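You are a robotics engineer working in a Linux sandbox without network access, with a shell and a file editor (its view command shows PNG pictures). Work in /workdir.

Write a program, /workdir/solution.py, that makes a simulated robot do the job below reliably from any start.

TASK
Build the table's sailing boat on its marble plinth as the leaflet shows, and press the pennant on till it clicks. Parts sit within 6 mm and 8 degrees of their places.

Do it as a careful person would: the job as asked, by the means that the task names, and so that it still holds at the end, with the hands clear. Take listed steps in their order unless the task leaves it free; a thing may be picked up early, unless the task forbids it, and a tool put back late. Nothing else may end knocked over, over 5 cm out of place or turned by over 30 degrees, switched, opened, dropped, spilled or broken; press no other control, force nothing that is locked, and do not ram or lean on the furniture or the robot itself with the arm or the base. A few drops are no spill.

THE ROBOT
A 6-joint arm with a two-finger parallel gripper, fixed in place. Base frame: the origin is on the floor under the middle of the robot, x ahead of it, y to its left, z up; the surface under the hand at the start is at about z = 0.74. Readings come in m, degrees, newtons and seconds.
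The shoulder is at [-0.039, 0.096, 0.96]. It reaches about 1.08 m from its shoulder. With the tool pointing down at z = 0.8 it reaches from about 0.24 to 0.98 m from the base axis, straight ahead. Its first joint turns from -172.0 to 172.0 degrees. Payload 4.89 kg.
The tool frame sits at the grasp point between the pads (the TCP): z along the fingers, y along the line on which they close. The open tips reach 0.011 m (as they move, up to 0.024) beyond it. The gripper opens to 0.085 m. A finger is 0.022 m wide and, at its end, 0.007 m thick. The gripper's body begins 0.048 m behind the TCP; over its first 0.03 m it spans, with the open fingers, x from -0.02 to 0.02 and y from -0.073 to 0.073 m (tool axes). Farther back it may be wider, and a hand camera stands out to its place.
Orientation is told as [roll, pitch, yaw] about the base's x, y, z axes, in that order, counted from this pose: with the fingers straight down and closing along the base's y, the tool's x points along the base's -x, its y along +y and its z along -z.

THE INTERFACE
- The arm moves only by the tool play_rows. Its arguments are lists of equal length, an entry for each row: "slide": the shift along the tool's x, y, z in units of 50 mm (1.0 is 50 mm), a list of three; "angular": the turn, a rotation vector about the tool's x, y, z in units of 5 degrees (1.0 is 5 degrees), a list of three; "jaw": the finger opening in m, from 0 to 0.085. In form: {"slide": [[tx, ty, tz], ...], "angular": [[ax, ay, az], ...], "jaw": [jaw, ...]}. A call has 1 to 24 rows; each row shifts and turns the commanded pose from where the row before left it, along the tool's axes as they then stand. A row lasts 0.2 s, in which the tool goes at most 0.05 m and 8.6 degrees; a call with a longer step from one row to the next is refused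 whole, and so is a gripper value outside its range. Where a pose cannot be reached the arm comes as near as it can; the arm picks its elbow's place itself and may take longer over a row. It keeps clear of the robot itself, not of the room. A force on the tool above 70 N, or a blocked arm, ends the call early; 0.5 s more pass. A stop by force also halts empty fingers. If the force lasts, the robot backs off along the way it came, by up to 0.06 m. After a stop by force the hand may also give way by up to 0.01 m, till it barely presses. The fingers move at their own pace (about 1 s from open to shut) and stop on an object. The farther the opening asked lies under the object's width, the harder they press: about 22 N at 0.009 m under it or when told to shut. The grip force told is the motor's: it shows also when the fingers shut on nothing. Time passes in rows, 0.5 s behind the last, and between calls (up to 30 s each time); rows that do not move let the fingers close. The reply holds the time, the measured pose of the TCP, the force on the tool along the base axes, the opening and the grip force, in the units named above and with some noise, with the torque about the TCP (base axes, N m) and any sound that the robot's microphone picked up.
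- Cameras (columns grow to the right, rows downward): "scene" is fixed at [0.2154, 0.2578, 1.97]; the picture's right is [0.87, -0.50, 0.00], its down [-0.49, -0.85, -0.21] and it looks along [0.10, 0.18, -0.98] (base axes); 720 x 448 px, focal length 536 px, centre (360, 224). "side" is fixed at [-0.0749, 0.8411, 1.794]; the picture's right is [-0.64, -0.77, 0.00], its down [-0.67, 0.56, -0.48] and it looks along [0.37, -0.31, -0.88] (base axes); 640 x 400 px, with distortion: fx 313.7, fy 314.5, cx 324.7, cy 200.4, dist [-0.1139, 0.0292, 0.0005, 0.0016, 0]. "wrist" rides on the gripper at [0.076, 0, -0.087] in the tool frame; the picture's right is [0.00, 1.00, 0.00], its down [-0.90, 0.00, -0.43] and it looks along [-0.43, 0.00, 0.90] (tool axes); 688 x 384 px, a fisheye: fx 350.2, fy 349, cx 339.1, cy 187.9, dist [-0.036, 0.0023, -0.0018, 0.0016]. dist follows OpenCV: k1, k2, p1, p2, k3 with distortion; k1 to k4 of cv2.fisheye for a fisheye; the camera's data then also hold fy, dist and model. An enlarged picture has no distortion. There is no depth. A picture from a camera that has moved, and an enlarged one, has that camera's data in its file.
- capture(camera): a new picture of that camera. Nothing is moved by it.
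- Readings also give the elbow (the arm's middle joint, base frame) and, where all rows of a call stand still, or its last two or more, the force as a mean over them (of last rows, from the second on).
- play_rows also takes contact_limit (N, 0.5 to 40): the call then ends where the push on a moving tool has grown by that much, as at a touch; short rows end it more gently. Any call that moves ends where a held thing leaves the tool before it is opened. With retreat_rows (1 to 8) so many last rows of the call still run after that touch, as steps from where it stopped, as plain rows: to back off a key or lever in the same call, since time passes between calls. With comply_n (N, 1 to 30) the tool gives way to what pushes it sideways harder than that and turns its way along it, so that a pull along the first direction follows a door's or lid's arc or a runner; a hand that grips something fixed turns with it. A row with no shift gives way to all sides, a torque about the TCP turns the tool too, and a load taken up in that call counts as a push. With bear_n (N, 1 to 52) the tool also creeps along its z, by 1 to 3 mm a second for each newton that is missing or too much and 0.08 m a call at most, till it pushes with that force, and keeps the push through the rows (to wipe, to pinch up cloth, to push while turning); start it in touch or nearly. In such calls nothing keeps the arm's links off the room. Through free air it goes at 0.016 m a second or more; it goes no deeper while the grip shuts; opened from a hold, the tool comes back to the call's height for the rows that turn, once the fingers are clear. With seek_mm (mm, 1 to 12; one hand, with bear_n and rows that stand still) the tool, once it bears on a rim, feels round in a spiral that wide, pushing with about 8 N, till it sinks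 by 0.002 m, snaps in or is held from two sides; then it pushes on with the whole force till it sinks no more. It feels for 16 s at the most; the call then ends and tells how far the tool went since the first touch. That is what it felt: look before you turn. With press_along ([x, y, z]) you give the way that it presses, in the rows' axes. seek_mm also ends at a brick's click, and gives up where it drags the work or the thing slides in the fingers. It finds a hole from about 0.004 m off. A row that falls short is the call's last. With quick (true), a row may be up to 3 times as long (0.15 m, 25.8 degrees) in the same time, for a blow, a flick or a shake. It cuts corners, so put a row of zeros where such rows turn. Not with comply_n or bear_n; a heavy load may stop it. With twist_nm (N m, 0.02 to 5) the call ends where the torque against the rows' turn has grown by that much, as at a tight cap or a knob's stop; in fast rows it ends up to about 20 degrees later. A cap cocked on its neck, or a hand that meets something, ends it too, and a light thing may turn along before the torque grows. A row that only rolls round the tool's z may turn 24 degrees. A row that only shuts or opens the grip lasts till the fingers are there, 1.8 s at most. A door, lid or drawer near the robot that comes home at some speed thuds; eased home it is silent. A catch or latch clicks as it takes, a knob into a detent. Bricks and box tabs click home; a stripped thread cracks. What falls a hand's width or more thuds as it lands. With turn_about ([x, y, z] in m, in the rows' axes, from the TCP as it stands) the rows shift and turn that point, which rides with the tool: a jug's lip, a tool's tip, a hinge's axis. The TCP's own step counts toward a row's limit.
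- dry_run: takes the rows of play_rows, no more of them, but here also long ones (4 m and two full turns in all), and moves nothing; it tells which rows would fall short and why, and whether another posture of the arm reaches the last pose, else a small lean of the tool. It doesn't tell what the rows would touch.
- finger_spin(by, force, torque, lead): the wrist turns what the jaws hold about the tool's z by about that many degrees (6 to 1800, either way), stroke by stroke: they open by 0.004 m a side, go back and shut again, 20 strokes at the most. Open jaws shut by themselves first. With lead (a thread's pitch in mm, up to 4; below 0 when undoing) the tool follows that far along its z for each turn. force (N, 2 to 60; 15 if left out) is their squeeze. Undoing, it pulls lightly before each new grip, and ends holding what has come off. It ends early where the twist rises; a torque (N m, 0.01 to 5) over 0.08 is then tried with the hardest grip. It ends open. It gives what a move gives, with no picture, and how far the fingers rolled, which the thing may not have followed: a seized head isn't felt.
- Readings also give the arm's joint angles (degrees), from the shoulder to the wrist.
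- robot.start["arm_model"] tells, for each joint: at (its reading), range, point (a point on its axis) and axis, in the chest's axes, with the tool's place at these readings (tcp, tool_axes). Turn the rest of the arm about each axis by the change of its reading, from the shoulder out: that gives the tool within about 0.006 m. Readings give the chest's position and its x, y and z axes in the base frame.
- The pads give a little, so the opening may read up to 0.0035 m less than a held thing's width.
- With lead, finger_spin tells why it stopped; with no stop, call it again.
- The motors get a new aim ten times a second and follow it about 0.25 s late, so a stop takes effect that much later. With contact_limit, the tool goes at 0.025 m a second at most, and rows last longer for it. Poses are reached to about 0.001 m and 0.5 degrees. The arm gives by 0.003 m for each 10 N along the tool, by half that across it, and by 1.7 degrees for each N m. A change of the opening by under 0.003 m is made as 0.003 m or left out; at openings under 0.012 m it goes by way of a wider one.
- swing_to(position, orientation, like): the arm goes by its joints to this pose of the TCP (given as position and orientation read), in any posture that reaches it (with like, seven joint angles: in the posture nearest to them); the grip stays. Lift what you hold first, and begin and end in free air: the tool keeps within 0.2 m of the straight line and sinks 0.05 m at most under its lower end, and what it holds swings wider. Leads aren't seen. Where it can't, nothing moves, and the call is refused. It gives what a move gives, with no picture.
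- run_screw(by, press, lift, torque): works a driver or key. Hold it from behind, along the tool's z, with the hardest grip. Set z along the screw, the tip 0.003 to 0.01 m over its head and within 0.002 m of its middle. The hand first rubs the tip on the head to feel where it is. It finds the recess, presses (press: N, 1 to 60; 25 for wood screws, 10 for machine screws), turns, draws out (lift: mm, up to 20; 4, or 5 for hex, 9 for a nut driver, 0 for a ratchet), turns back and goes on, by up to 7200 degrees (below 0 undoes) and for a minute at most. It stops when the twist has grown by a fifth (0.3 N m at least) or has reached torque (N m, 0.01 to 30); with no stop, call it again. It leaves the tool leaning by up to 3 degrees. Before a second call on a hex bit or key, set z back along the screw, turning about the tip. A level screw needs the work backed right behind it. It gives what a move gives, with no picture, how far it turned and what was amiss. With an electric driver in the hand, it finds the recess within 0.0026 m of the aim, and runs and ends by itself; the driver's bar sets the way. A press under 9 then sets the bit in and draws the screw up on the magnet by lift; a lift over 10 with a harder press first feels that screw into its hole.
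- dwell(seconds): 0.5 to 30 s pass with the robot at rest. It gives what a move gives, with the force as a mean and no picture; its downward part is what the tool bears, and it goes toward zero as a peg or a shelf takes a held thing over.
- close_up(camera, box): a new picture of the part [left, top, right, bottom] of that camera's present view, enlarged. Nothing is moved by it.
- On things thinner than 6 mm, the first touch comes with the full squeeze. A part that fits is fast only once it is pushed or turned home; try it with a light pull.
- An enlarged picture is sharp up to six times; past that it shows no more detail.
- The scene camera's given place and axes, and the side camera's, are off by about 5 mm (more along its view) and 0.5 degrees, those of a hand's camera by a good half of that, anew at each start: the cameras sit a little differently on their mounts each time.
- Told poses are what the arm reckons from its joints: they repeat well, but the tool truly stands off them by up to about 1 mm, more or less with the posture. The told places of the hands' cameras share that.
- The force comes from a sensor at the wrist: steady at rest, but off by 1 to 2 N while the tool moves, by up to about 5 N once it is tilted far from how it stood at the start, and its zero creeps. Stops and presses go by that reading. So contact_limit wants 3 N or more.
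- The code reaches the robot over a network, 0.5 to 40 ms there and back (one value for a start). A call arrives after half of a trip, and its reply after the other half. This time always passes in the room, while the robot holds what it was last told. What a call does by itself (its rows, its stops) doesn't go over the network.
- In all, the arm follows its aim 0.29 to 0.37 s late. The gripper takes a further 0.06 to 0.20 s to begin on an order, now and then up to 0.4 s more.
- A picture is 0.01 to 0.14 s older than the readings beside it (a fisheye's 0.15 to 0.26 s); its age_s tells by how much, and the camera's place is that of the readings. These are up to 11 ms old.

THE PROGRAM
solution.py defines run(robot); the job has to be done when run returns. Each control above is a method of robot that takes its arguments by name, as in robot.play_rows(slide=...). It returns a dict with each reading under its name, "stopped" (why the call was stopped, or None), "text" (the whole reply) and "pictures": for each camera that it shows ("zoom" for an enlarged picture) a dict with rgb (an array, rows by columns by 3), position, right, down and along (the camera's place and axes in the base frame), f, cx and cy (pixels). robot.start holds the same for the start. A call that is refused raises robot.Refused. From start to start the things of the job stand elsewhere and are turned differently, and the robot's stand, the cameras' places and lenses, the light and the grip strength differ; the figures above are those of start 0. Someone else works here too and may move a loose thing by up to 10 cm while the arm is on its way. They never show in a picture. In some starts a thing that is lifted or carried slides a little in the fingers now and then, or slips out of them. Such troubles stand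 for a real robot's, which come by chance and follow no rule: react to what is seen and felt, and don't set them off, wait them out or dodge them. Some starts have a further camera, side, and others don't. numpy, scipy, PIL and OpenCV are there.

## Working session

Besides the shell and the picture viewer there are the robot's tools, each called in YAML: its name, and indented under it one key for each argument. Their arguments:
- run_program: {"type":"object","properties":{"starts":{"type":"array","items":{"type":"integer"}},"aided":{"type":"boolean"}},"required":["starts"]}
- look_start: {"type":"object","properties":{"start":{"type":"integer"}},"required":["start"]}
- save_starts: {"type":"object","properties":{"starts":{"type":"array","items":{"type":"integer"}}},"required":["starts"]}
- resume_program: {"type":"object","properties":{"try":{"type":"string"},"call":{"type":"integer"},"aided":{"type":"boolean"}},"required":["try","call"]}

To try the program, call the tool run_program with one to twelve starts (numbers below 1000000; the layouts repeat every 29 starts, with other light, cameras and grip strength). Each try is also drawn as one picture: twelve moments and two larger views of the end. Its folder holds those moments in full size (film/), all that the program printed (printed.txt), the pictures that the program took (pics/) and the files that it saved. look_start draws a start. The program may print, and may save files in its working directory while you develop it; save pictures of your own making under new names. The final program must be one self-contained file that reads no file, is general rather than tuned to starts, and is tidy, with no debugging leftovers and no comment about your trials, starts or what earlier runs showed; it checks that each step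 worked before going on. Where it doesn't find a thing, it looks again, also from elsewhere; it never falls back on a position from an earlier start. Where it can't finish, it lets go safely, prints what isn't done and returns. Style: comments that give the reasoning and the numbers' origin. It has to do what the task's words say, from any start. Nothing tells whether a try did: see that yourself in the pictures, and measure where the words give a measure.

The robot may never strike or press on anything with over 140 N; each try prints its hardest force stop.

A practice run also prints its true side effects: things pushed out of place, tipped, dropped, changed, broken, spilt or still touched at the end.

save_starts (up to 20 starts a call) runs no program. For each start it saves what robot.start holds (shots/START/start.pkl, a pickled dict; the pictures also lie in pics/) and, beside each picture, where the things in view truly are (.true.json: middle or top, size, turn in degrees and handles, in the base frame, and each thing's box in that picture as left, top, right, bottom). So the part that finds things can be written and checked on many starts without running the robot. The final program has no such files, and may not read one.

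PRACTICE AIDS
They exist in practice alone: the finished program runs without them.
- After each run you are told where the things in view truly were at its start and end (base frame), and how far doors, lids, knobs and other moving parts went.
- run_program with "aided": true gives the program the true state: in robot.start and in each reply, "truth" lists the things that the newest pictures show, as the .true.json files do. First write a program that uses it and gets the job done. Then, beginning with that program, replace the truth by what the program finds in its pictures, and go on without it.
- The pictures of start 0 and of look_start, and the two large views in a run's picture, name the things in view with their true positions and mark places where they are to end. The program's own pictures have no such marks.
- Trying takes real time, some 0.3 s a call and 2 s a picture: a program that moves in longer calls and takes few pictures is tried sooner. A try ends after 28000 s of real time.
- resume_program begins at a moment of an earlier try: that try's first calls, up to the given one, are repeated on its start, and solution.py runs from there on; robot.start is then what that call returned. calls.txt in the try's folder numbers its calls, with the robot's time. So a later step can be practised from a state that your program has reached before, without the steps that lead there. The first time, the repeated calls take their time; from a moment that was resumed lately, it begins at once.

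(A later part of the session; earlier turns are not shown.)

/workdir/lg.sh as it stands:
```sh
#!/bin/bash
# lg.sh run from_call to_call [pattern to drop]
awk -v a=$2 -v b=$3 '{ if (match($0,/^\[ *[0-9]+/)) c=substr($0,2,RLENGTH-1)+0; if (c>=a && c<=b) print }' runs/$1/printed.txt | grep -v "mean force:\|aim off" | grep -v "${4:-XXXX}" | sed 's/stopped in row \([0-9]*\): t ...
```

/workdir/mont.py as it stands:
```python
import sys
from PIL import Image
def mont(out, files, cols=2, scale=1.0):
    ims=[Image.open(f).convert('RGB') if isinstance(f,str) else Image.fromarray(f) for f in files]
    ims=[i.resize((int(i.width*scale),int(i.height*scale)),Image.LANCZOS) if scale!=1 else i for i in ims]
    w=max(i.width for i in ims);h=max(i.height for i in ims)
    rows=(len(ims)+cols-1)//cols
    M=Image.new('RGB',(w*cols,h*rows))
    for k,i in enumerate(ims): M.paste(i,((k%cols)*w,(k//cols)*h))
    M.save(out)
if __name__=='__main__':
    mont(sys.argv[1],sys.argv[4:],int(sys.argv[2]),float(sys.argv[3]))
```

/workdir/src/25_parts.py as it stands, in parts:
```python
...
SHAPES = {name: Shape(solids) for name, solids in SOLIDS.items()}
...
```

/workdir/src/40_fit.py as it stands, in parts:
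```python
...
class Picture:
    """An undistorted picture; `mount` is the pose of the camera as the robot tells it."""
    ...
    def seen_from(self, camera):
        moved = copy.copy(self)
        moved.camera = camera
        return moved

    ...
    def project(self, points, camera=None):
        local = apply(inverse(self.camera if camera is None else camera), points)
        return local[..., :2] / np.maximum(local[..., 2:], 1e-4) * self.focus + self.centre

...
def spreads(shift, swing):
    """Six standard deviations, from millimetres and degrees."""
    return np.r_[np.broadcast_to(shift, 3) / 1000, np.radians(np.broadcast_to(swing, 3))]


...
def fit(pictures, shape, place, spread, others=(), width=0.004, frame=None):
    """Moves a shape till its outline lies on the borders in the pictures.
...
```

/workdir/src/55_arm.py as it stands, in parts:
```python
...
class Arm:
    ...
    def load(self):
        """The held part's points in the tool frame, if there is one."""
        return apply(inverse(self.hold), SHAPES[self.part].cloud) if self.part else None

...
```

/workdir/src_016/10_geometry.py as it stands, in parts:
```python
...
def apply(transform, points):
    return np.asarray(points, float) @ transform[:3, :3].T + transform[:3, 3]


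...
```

```bash
cd /workdir; ./lg.sh 017_start1 50 215 "presence" | cut -c1-150 | head -150
```

```text
[ 53   110]    feel [ 0.11 -0.21  0.86] [595.3 482.9 783.9] 0.0705
[ 56   114]   feel [ 0.79 -0.12 -2.6 ] [595.8 483.  791.5] 0.0572
[ 58   117]   feel [ 0.1  -0.07 -1.96] [596.  483.1 803.7] 0.0572
[ 58   117]  take_aim 0.35
[ 61   119]   fit#66 hull q=0.92 d=0.01 moved [-0.03 -0.   -0.6 ] [ 0.25  0.26 -0.04] err [ 0.42 -0.8   0.09]
[ 61   119]   fit#67 plinth q=0.58 d=0.77 moved [ 0.17 -0.38  0.4 ] [-0.    0.02  0.25] err [-1.65 -0.54  0.82]
[ 61   119]   relocate plinth
[ 61   119]    measure plinth 0.008
[ 68   136]     fit#68 plinth q=0.79 d=0.26 moved [-0.11 -0.59 -0.67] [-0.37 -0.06  0.12] err [-1.89 -0.34 -0.26]
[ 68   136]    measure -> True
[ 68   136]  take_aim -> False
[ 68   136]  study
[ 72   144]   fit#69 hull q=0.91 d=0.30 moved [-0.06 -0.18 -0.69] [ 0.27 -0.28 -0.02] err [ 0.27  0.2  -0.26]
[ 72   144]  study -> True
[ 72   144]  take_aim 0.44999999999999996
[ 76   155]   fit#70 hull q=0.93 d=0.00 moved [0.21 0.13 0.35] [-0.33  0.19 -0.02] err [ 0.14 -0.56 -0.06]
[ 76   155]   fit#71 plinth q=0.67 d=0.60 moved [ 0.55  0.34 -0.17] [-0.    0.01 -0.39] err [-1.26 -0.49 -0.42]
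[ 76   155]  take_aim -> True
[ 76   155]  lower
[ 82   165]   . 23 4 [505.  420.1 814.9] F [1.0, 0.7, -1.5] w 0.0572 TOUCH 21
[ 82   165]  lower -> True
[ 82   165]  release
[ 84   168]   measure hull
[ 91   180]    fit#72 hull q=0.74 d=0.25 moved [-0.33  1.27  0.34] [-1.16  0.28  0.24] err [-0.4   0.   -0.03]
[ 91   180]    fit#73 hull q=0.24 d=0.75 moved [ 0.16 -1.31 -0.33] [-0.35  0.16  0.34] err [-1.7  -2.02  4.25]
[ 91   180]    fit#74 hull q=0.23 d=0.77 moved [ 0.81 -4.26 -0.63] [-0.02  0.12  0.43] err [-3.29 -4.5   8.89]
[ 91   180]    fit#75 hull q=0.21 d=0.86 moved [-0.27 -2.24  0.35] [-0.38 -0.05  0.1 ] err [-2.66 -2.42 -5.09]
[ 91   180]    fit#76 hull q=0.01 d=0.98 moved [ 0.49 -0.61  0.1 ] [ 0.   -0.01 -0.99] err [-0.89 -1.74 15.7 ]
[ 91   180]   measure -> True
[ 91   180] DONE hull [-0.33  1.27  0.34] [-1.16  0.28  0.24] cpu 35 pics 23
[ 91   180] build cabin
[ 91   180]  refresh
[ 92   180]  pick cabin
[ 92   180]   route
[ 92   180]   route -> hull w 0.036 tcp [-23.     0.    27.61] z [ 0.  0. -1.] 0.0s
[ 95   185]   fit#77 cabin q=0.94 d=0.09 moved [-0.2   0.33  0.05] [-0.05 -0.07  0.02] err [-0.95  0.04  0.46]
[ 95   185]   grasp 0.036
[ 97   188]    . 8 5 [817.2 194.6 778.4] F [0.9, 0.2, 0.2] w 0.0484 
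[ 98   191]    . 7 5 [816.8 195.4 766.2] F [0.5, 0.1, -0.1] w 0.0484 
[103   195]    feel [ 0.06 -0.21  0.1 ] [817.1 195.1 767.9] 0.0484
[106   199]   feel [ 0.7   0.34 -1.06] [817.2 194.8 775.8] 0.036
[108   202]   feel [ 1.13  0.36 -0.99] [816.8 195.1 787.3] 0.036
[108   202]  take_aim 0.35
[109   206]   . 22  [660.3 408.1 866.2] F [0.6, -0.7, -0.2] w 0.0 heard: thud stopped in row 16: the held thing left the tool; the commanded pose is n
Trying again, as the cabin has slipped out of the fingers.
[109   206]  find cabin
[112   211]   identify cabin
[115   218]    fit#78 cabin q=0.83 d=0.15 moved [-0.4   2.04  0.34] [-0.09  0.18  6.25] err [ 0.08 -0.65  0.45]
[115   218]    fit#79 cabin q=0.72 d=0.26 moved [0.17 2.94 0.46] [-0.07 -0.38  6.19] err [ 0.06 -0.62  0.35]
[115   218]    fit#80 cabin q=0.73 d=0.25 moved [-0.34 -2.07 -0.33] [-0.08 -0.18 -6.25] err [ 0.08 -0.64  0.45]
[115   218]    fit#81 cabin q=0.67 d=0.35 moved [ 0.05 -2.94 -0.48] [ 0.04  0.29 -6.22] err [ 0.07 -0.64  0.41]
[115   218]    fit#82 cabin q=0.11 d=0.88 moved [ 1.15 -0.02 -1.94] [ 0.18  3.21 -0.09] err [ 1.81 -2.05  8.02]
[115   218]   identify -> True
[115   218]  refresh
[116   218]  pick cabin
[116   218]   route
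[116   218]   route -> hull w 0.036 tcp [-23.     0.    27.61] z [ 0.  0. -1.] 0.0s
[119   221]   fit#83 cabin q=0.95 d=0.07 moved [ 0.15 -0.24  0.22] [-0.03 -0.06  0.01] err [-0.2  -0.68  0.65]
[119   221]   grasp 0.036
[121   224]    . 8 5 [699.6 361.5 780.3] F [-0.2, 0.5, 1.3] w 0.048 
[122   227]    . 7 5 [699.6 361.6 767.8] F [0.7, 0.5, -0.1] w 0.048 
[127   231]    feel [ 0.74  0.55 -0.12] [699.6 361.3 769. ] 0.048
[130   236]   feel [ 0.01  0.55 -0.99] [699.6 361.5 776.9] 0.036
[132   238]   feel [ 0.27 -0.56 -0.77] [699.7 361.5 788.2] 0.036
[132   238]  take_aim 0.35
[135   243]   fit#84 cabin q=0.89 d=0.09 moved [-0.23 -0.33 -0.11] [ 0.13  0.02 -0.22] err [ 0.52 -0.72  0.19]
[135   243]   fit#85 hull q=0.74 d=0.19 moved [ 0.33 -0.16  0.14] [-0.    0.01  0.06] err [-0.28 -0.35  0.11]
[135   243]  take_aim -> True
[135   243]  lower
[140   251]   . 20 4 [500.6 425.8 844.5] F [-0.1, 0.0, 0.8] w 0.036 TOUCH 18
[140   251]  lower -> True
[140   251]  release
[142   255]   measure cabin
[145   258]    fit#86 cabin q=0.83 d=0.33 moved [-0.35  0.12  0.32] [0.05 0.1  0.09] err [-0.39 -0.13  0.47]
[145   258]    fit#87 cabin q=0.83 d=0.33 moved [-0.34  0.1  -4.67] [0.04 0.08 0.09] err [-0.39 -0.14  0.48]
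[145   258]    fit#88 cabin q=0.13 d=0.85 moved [-0.29 -0.1  -2.21] [-0.34 -0.52 -0.13] err [-0.47 -0.15  7.69]
[145   258]    fit#89 cabin q=0.83 d=0.32 moved [-0.37  0.14  5.3 ] [0.05 0.11 0.1 ] err [-0.39 -0.12  0.46]
[145   258]    fit#90 cabin q=0.10 d=0.89 moved [-0.32 -0.02 -0.05] [-0.19 -0.36 -0.09] err [-0.45 -0.12 15.92]
[145   258]   measure -> True
[145   258] DONE cabin [-0.35  0.12  0.32] [0.05 0.1  0.09] cpu 39 pics 31
[145   258] build lifebuoy
[145   258]  refresh
[146   258]  pick lifebuoy
[146   258]   route
[146   258]   route -> hull w 0.036 tcp [ 1.04 -3.86 25.91] z [-0.  0. -1.] 1.1s
[149   267]   fit#91 lifebuoy q=0.95 d=0.03 moved [ 0.06 -1.08  0.82] [ 0.61 -0.6  -0.02] err [-1.33  0.88  1.35]
[149   267]   grasp 0.036
[151   270]    . 8 5 [301.3 845.9 778.8] F [0.0, 0.0, 0.4] w 0.048 
[152   272]    . 6 5 [301.1 845.9 766.9] F [0.9, -0.2, 0.7] w 0.048 
[157   277]    feel [ 0.11  0.46 -0.15] [302.6 846.6 766.5] 0.048
[160   281]   feel [0.89 0.05 0.26] [302.7 846.5 774.6] 0.0348
[162   284]   feel [ 0.36  0.33 -0.23] [302.  847.5 786.8] 0.0348
[162   284]  take_aim 0.35
[165   290]   fit#92 lifebuoy q=0.89 d=0.11 moved [ 0.55 -0.94  0.53] [-0.47  0.04 -0.32] err [-1.17  1.23  1.32]
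[165   290]   fit#93 hull q=0.87 d=0.01 moved [-0.29  0.19 -0.39] [ 0.   -0.   -0.14] err [-0.35 -0.01 -0.29]
[165   290]  take_aim -> True
[165   290]  lower
[171   301]   . 21 4 [551.9 372.7 842.4] F [0.5, -0.1, 0.8] w 0.0335 TOUCH 21
[171   301]  lower -> True
[171   301]  release
[173   305]   measure lifebuoy
[176   307]    fit#94 lifebuoy q=0.49 d=0.59 moved [-0.32 -0.56 -1.12] [ 0.87  1.94 -1.88] err [ 0.47 -0.3  -2.2 ]
[176   307]    fit#95 lifebuoy q=0.11 d=0.86 moved [ 0.01 -0.12 -1.38] [ 0.13 -0.36  0.74] err [ 0.74 -0.75  2.54]
[176   307]    fit#96 lifebuoy q=0.04 d=0.94 moved [ 0.1  -0.12 -0.84] [0.17 0.09 0.04] err [ 0.64 -0.85  8.08]
[176   307]    fit#97 lifebuoy q=0.47 d=0.60 moved [-0.6   0.15  2.85] [ 1.19  1.57 -1.8 ] err [ 1.18 -0.58 -3.23]
[176   307]    fit#98 lifebuoy q=0.05 d=0.92 moved [-0.35 -0.22 -0.38] [ 0.26 -0.4  -0.54] err [ 0.92 -0.42 14.54]
[176   307]   measure -> True
[176   307] DONE lifebuoy [-0.32 -0.56 -1.12] [ 0.87  1.94 -1.88] cpu 42 pics 35
[176   307] build wheel
[176   307]  refresh
[177   307]  pick wheel
[177   307]   route
[177   307]   route -> None w 0.032299999999999995 tcp [-23.99   0.    23.5 ] z [ 1. -0.  0.] 2.6s
[181   319]   fit#99 wheel q=0.87 d=0.10 moved [-0.41 -0.18  0.96] [-0.01  0.99  0.02] err [1.15 0.83 0.26]
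[181   319]   grasp 0.032299999999999995
[183   322]    . 8 5 [369.5 401.9 781.6] F [0.7, -0.2, 0.7] w 0.0445 
[184   324]    . 6 5 [369.6 401.8 770. ] F [0.1, 0.0, 0.3] w 0.0445 
[186   326]    feel [0.03 0.21 0.49] [369.7 401.8 770. ] 0.0445
[189   330]   feel [ 0.41  0.53 -0.45] [369.6 401.8 778. ] 0.0316
[191   332]   feel [ 0.3   0.4  -0.48] [369.3 401.7 789.4] 0.0316
[191   332]  take_aim 0.35
[192   337]   . 22  [311.9 379.3 800.9] F [0.4, 0.5, 0.8] w 0.0 stopped in row 22: the held thing left the tool; the commanded pose is now the measure
Trying again, as the wheel has slipped out of the fingers.
[192   337]  find wheel
[195   342]   identify wheel
[198   347]    fit#100 wheel q=0.93 d=0.10 moved [0.31 0.37 0.89] [ 0.78 -0.96  1.1 ] err [-1.03 -0.89 -0.56]
[198   347]    fit#101 wheel q=0.31 d=0.75 moved [ 0.29 -0.09  0.6 ] [ 0.66 -3.33 -0.98] err [-2.97 -0.78  2.17]
[198   347]    fit#102 wheel q=0.14 d=0.87 moved [-0.02  0.29  0.1 ] [-2.19  0.18 -0.05] err [-2.05 -0.83 -2.09]
[198   347]    fit#103 wheel q=0.42 d=0.66 moved [-0.2   1.06  0.97] [4.79 0.15 0.43] err [-0.13 -0.26 -2.48]
[198   347]    fit#104 wheel q=0.21 d=0.75 moved [ 0.02 -0.04 -0.89] [-0.71 -0.69 -0.05] err [-0.11 -0.64 -0.61]
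[198   347]   identify -> True
[198   347]  refresh
[199   347]  pick wheel
[199   347]   route
Trying again, as no hold brings the wheel to its place.
[199   347]  refresh
[200   347]  pick wheel
[200   347]   route
Trying again, as no hold brings the wheel to its place.
[200   347]  refresh
[201   347]  pick wheel
[201   347]   route
Trying again, as no hold brings the wheel to its place.
[201   347]  refresh
[202   347]  pick wheel
[202   347]   route
Trying again, as no hold brings the wheel to its place.
[202   347]  refresh
[203   347]  pick wheel
[203   347]   route
```

```bash
cd /workdir; python mont.py v/a.png 3 0.6 runs/017_start1/f067_plinth.jpg runs/017_start1/f094_lifebuoy.jpg runs/017_start1/f100_wheel.jpg
```

```text
(no output)
```

View /workdir/v/a.png

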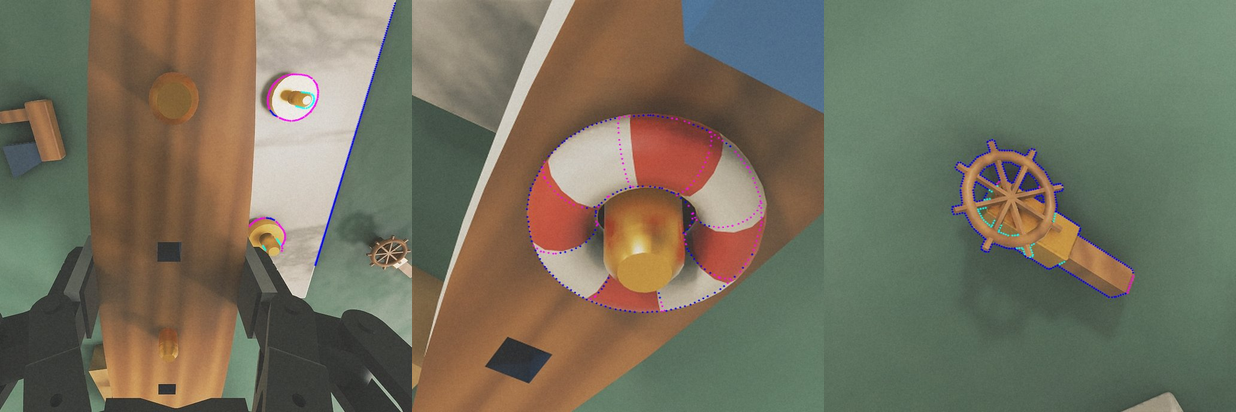

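```bash
cd /workdir; python mont.py v/a.png 2 1 runs/017_start1/f091_lifebuoy.jpg runs/017_start1/f094_lifebuoy.jpg; python - <<'E'
import re
for l in open('runs/017_start1/printed.txt'):
    if 'lifebuoy' in l and 'fit#' in l: print(l.rstrip()[:140])
E
ls runs/017_start1 | grep -v "^f[0-9]"
```

```text
[ 35    80]    fit#50 lifebuoy q=0.97 d=0.01 moved [-0.11  0.26  0.34] [0.77 0.31 2.01] err [-0.49  0.13  0.51]
[ 35    80]    fit#51 lifebuoy q=0.97 d=0.01 moved [0.24 0.09 0.36] [ 0.26 -0.7   2.01] err [-0.5   0.11  0.52]
[ 35    80]    fit#52 lifebuoy q=0.97 d=0.00 moved [-0.24 -0.09  0.36] [-0.26  0.74  2.  ] err [-0.49  0.11  0.52]
[ 35    80]    fit#53 lifebuoy q=0.96 d=0.01 moved [-0.14  0.64  0.35] [-0.75 -0.28  2.  ] err [-0.5   0.12  0.52]
[ 35    80]    fit#54 lifebuoy q=0.50 d=0.50 moved [ 0.25 -0.01  0.22] [-0.11 -0.77 -1.13] err [-0.52  0.11  0.38]
[149   267]   fit#91 lifebuoy q=0.95 d=0.03 moved [ 0.06 -1.08  0.82] [ 0.61 -0.6  -0.02] err [-1.33  0.88  1.35]
[165   290]   fit#92 lifebuoy q=0.89 d=0.11 moved [ 0.55 -0.94  0.53] [-0.47  0.04 -0.32] err [-1.17  1.23  1.32]
[176   307]    fit#94 lifebuoy q=0.49 d=0.59 moved [-0.32 -0.56 -1.12] [ 0.87  1.94 -1.88] err [ 0.47 -0.3  -2.2 ]
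[176   307]    fit#95 lifebuoy q=0.11 d=0.86 moved [ 0.01 -0.12 -1.38] [ 0.13 -0.36  0.74] err [ 0.74 -0.75  2.54]
[176   307]    fit#96 lifebuoy q=0.04 d=0.94 moved [ 0.1  -0.12 -0.84] [0.17 0.09 0.04] err [ 0.64 -0.85  8.08]
[176   307]    fit#97 lifebuoy q=0.47 d=0.60 moved [-0.6   0.15  2.85] [ 1.19  1.57 -1.8 ] err [ 1.18 -0.58 -3.23]
[176   307]    fit#98 lifebuoy q=0.05 d=0.92 moved [-0.35 -0.22 -0.38] [ 0.26 -0.4  -0.54] err [ 0.92 -0.42 14.54]
calls.txt
film
film.png
pics
printed.txt
solution.py
state_cabin.pkl
state_hull.pkl
state_lifebuoy.pkl
state_survey.pkl
```

View /workdir/v/a.png

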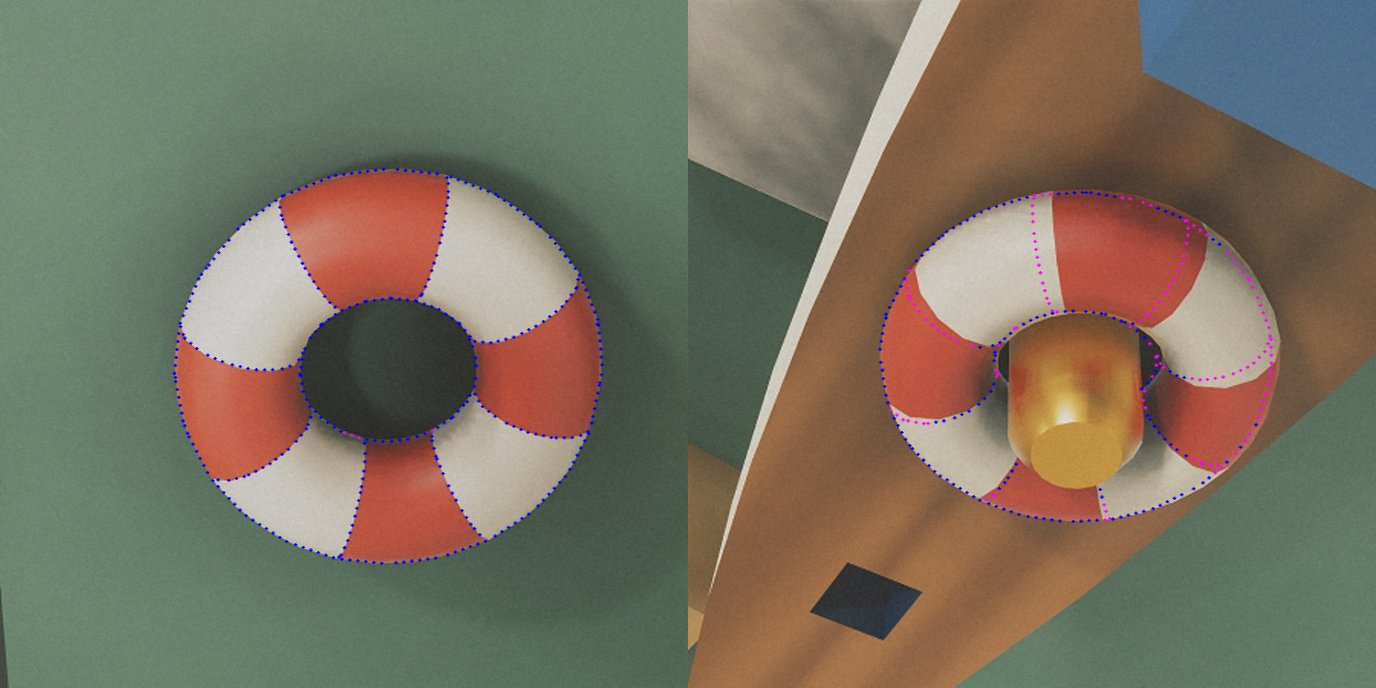

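```bash
cd /workdir; for r in 016_start0 016_start1 015_start0 014_start0; do echo $r; ls runs/$r | grep -i "pennant\|fittings" | tail -8 | tr '\n' ' '; echo; ls runs/$r/film | tr '\n' ' '; echo; done; ls runs/016_start1/pics | tail -8; cat dev/meas.py | head -30
```

```text
016_start0
f010_fittingsblock.jpg f011_fittingsblock.jpg f012_fittingsblock.jpg f025_fittingsblock.jpg f027_pennant.jpg 
00_0s.png 01_41s.png 02_87s.png 03_127s.png 04_177s.png 05_238s.png 06_290s.png 07_367s.png 08_447s.png 09_471s.png 10_481s.png 11_490s.png 
016_start1
f191_pennant.jpg f192_pennant.jpg f193_pennant.jpg f195_pennant.jpg f197_pennant.jpg f199_pennant.jpg f201_pennant.jpg state_pennant.pkl 
00_0s.png 01_67s.png 02_112s.png 03_192s.png 04_272s.png 05_397s.png 06_544s.png 07_632s.png 08_724s.png 09_863s.png 10_1050s.png 11_1225s.png 
015_start0

00_97s.png 01_109s.png 02_122s.png 03_129s.png 04_145s.png 05_162s.png 06_181s.png 07_203s.png 08_227s.png 09_240s.png 10_267s.png 11_291s.png 
014_start0

00_0s.png 01_14s.png 02_20s.png 03_26s.png 04_35s.png 05_41s.png 06_70s.png 07_78s.png 08_87s.png 09_96s.png 10_101s.png 11_102s.png 
848_zoom.json
848_zoom.png
871_zoom.json
871_zoom.png
894_zoom.json
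894_zoom.png
946_zoom.json
946_zoom.png
import sys,pickle,json,time,os
sys.path[:0]=['/workdir','/workdir/dev']
for f in ('00_head','10_geometry','20_shapes','30_hand','40_fit'): exec(open(f'/workdir/src/{f}.py').read())
import params; params.make(globals()); P=params.P
from mont import mont
def draw(pic,bodies,only=None):
    im=pic.rgb.astype(np.uint8).copy()
    for k,(sh,pl) in enumerate(bodies):
        if only is not None and k not in only: continue
        o=Outline(pic,sh,pl,bodies[:k]+bodies[k+1:])
        for p in o.pixels: cv2.circle(im,tuple(np.round(p*8).astype(int)),8,(255,0,255),-1,cv2.LINE_AA,3)
    return im
def initial(tr):
    out={}
    def at(name,shape,R=None):
        t=tr[name]; M=turn('z',t['yaw'])@(np.eye(4) if R is None else R)
        return pose(t['centre'])@M@pose(-shape.middle)
    S={k:Shape(getattr(params,k)(P[k])) for k in P}
    out['wheel']=at('steering wheel',S['wheel'],turn('y',90))
    out['rudder']=at('boat rudder',S['rudder'],turn('x',90))
    for k,n in dict(buoy='red lifebuoy',cabin='blue cabin',pennant='red pennant',plinth='marble plinth',hull='boat hull',mizzen='blue mizzen sail',main='white main sail',jib='orange jib sail',block='sail block').items(): out[k]=at(n,S[k])
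    out['block2']=out['block'].copy(); out['block2']=pose([.63,.181,.74])@turn('z',-33)
    S['block2']=S['block']
    return S,out
if __name__=='__main__':
    tr,V=pickle.load(open('/workdir/runs/004_start0/survey.pkl','rb'))
    S,X=initial(tr)
    B=[(S[k],X[k]) for k in S]
    t=time.time()
    mont('/workdir/v/a.png',[draw(Picture(V[i]['pic']),B) for i in (0,7,14,18,23,29,32,35,39,45,50,53)],4,.6); print(time.time()-t)
```

```bash
cd /workdir; grep -n "pick pennant\|route ->\|look_into\|study" runs/016_start1/printed.txt | tail -12; ls runs/016_start1/pics/*.png | tail -24 | tr '\n' ' '; python mont.py v/a.png 6 0.33 $(ls runs/016_start1/pics/*.png | tail -18)
```

```text
325:[250   397]   route -> None w 0.032299999999999995 tcp [-23.99   0.    23.5 ] z [ 1. -0.  0.] 3.2s
349:[284   446]   route -> hull w 0.032299999999999995 tcp [-20.21  -5.57  36.94] z [ 0.64  0.29 -0.71] 0.0s
395:[308   489]   route -> hull w 0.032299999999999995 tcp [-20.21  -5.57  36.94] z [ 0.64  0.29 -0.71] 0.1s
423:[345   547]   route -> None w 0.042 tcp [-13.    19.7   14.69] z [ 0.   -0.77 -0.64] 0.4s
448:[381   600]   route -> None w 0.042 tcp [-13.    17.84  11.3 ] z [ 0. -1.  0.] 0.7s
472:[416   640]   route -> None w 0.042 tcp [-13.    18.12  18.  ] z [ 0.   -0.64 -0.77] 0.3s
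497:[452   687]   route -> hull w 0.012 tcp [-13.    0.   27.3] z [ 0.  0. -1.] 0.0s
538:[506   751]   route -> hull w 0.011 tcp [  5.99  -1.6  114.11] z [-0.17  0.04 -0.98] 0.8s
585:[563   819]   route -> hull w 0.008 tcp [ 2.25  0.   34.78] z [-0.17  0.   -0.98] 0.3s
706:[716   997]   route -> hull w 0.011 tcp [ -0.   0. 166.] z [ 0.  0. -1.] 0.4s
732:[751  1050]  pick pennant
734:[751  1050]   route -> main sail w 0.015 tcp [-0.    0.   27.96] z [ 0.  0. -1.] 0.0s
runs/016_start1/pics/605_zoom.png runs/016_start1/pics/606_scene.png runs/016_start1/pics/609_zoom.png runs/016_start1/pics/625_zoom.png runs/016_start1/pics/628_zoom.png runs/016_start1/pics/631_zoom.png runs/016_start1/pics/634_zoom.png runs/016_start1/pics/667_zoom.png runs/016_start1/pics/698_zoom.png runs/016_start1/pics/729_zoom.png runs/016_start1/pics/761_zoom.png runs/016_start1/pics/762_scene.png runs/016_start1/pics/765_zoom.png runs/016_start1/pics/780_zoom.png runs/016_start1/pics/783_zoom.png runs/016_start1/pics/797_zoom.png runs/016_start1/pics/798_scene.png runs/016_start1/pics/802_zoom.png runs/016_start1/pics/818_zoom.png runs/016_start1/pics/821_zoom.png runs/016_start1/pics/848_zoom.png runs/016_start1/pics/871_zoom.png runs/016_start1/pics/894_zoom.png runs/016_start1/pics/946_zoom.png 
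```

View /workdir/v/a.png

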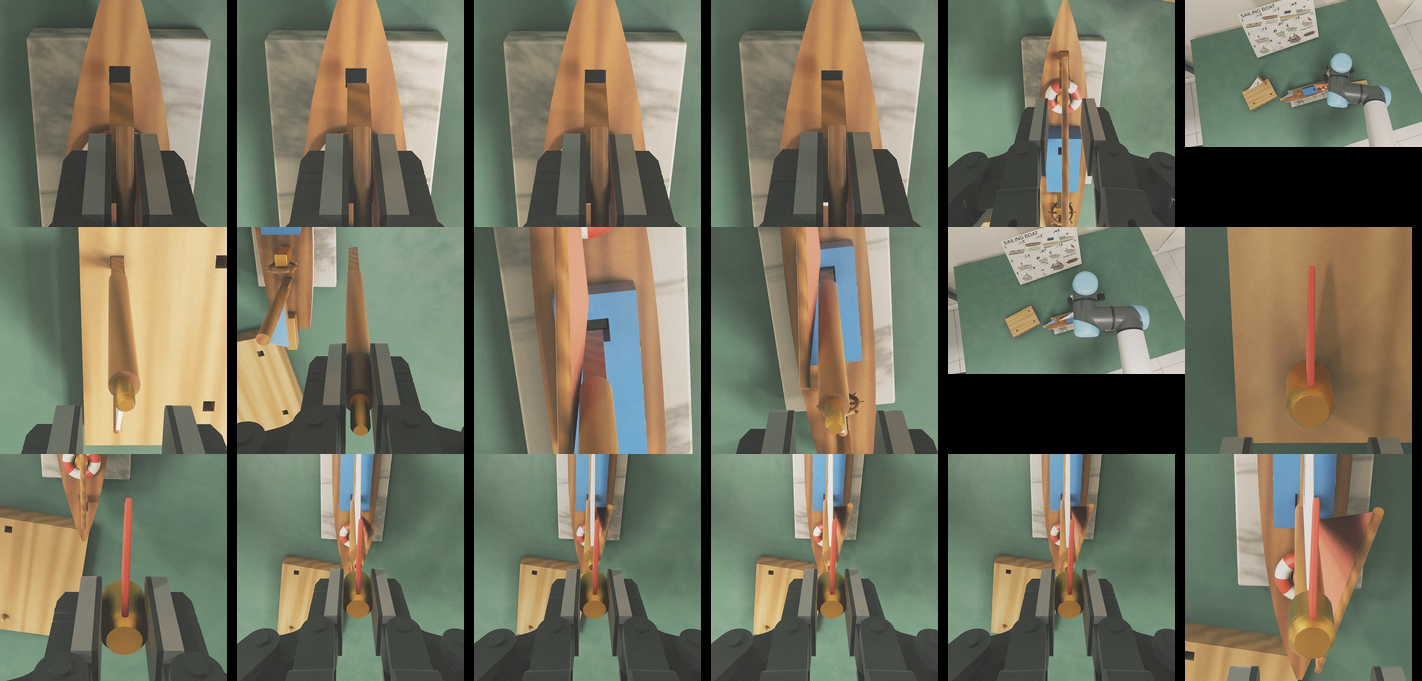

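```bash
cd /workdir; cat runs/016_start1/pics/802_zoom.json; cd dev; cat > /tmp/p.py <<'E'
from lib import *
from PIL import Image
st=pickle.load(open('/workdir/runs/016_start1/state_mainsail.pkl','rb'))
places,wf=st[0],st[2]
ims=[]
for k in (802,818,821):
    d=json.load(open(f'/workdir/runs/016_start1/pics/{k}_zoom.json')); d['rgb']=np.array(Image.open(f'/workdir/runs/016_start1/pics/{k}_zoom.png'))
    p=Picture(d); p=p.seen_from(p.mount@wf)
    R=fit([p],SHAPES['fittings block'],places['fittings block'],spreads(2,1),(),.004); print(R.support)
    B=R.place
    pts=apply(B,[(.06,-.035,.03+h/1000) for h in (0,5,10,15)]); px=p.project(pts); print(px, 'mm/px',np.linalg.norm(pts[0]-p.eye)/p.focus*1000)
    c=px[1].round().astype(int); z=8
    im=cv2.warpAffine(p.rgb.astype(np.uint8),np.array([[z,0,-z*c[0]+250],[0,z,-z*c[1]+250]],float),(500,500),flags=cv2.INTER_CUBIC)
    for q in px: cv2.circle(im,tuple(((q-c)*z+250).round().astype(int)),3,(255,0,255),-1)
    ims.append(im)
Image.fromarray(np.hstack(ims)).save('/workdir/v/a.png')
E
cp /tmp/p.py p.py; python p.py
```

```text
{"position": [0.5921, 0.1897, 0.9336], "right": [0.8002, 0.5998, 0.0091], "down": [0.5393, -0.726, 0.4267], "along": [0.2625, -0.3366, -0.9044], "f": 1592.5, "cx": 336.4, "cy": 457.3, "age_s": 0.188}0.8345065977515244
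[[374.257 464.491]
 [375.717 484.445]
 [377.255 505.462]
 [378.877 527.63 ]] mm/px 0.1119824086894748
0.5949250860353601
[[ 12.366 488.509]
 [  9.409 495.875]
 [  6.399 503.372]
 [  3.336 511.003]] mm/px 0.47082193378042403
0.5103402755316149
[[162.026 523.774]
 [160.209 529.779]
 [158.358 535.9  ]
 [156.471 542.139]] mm/px 0.7066730600572715
```

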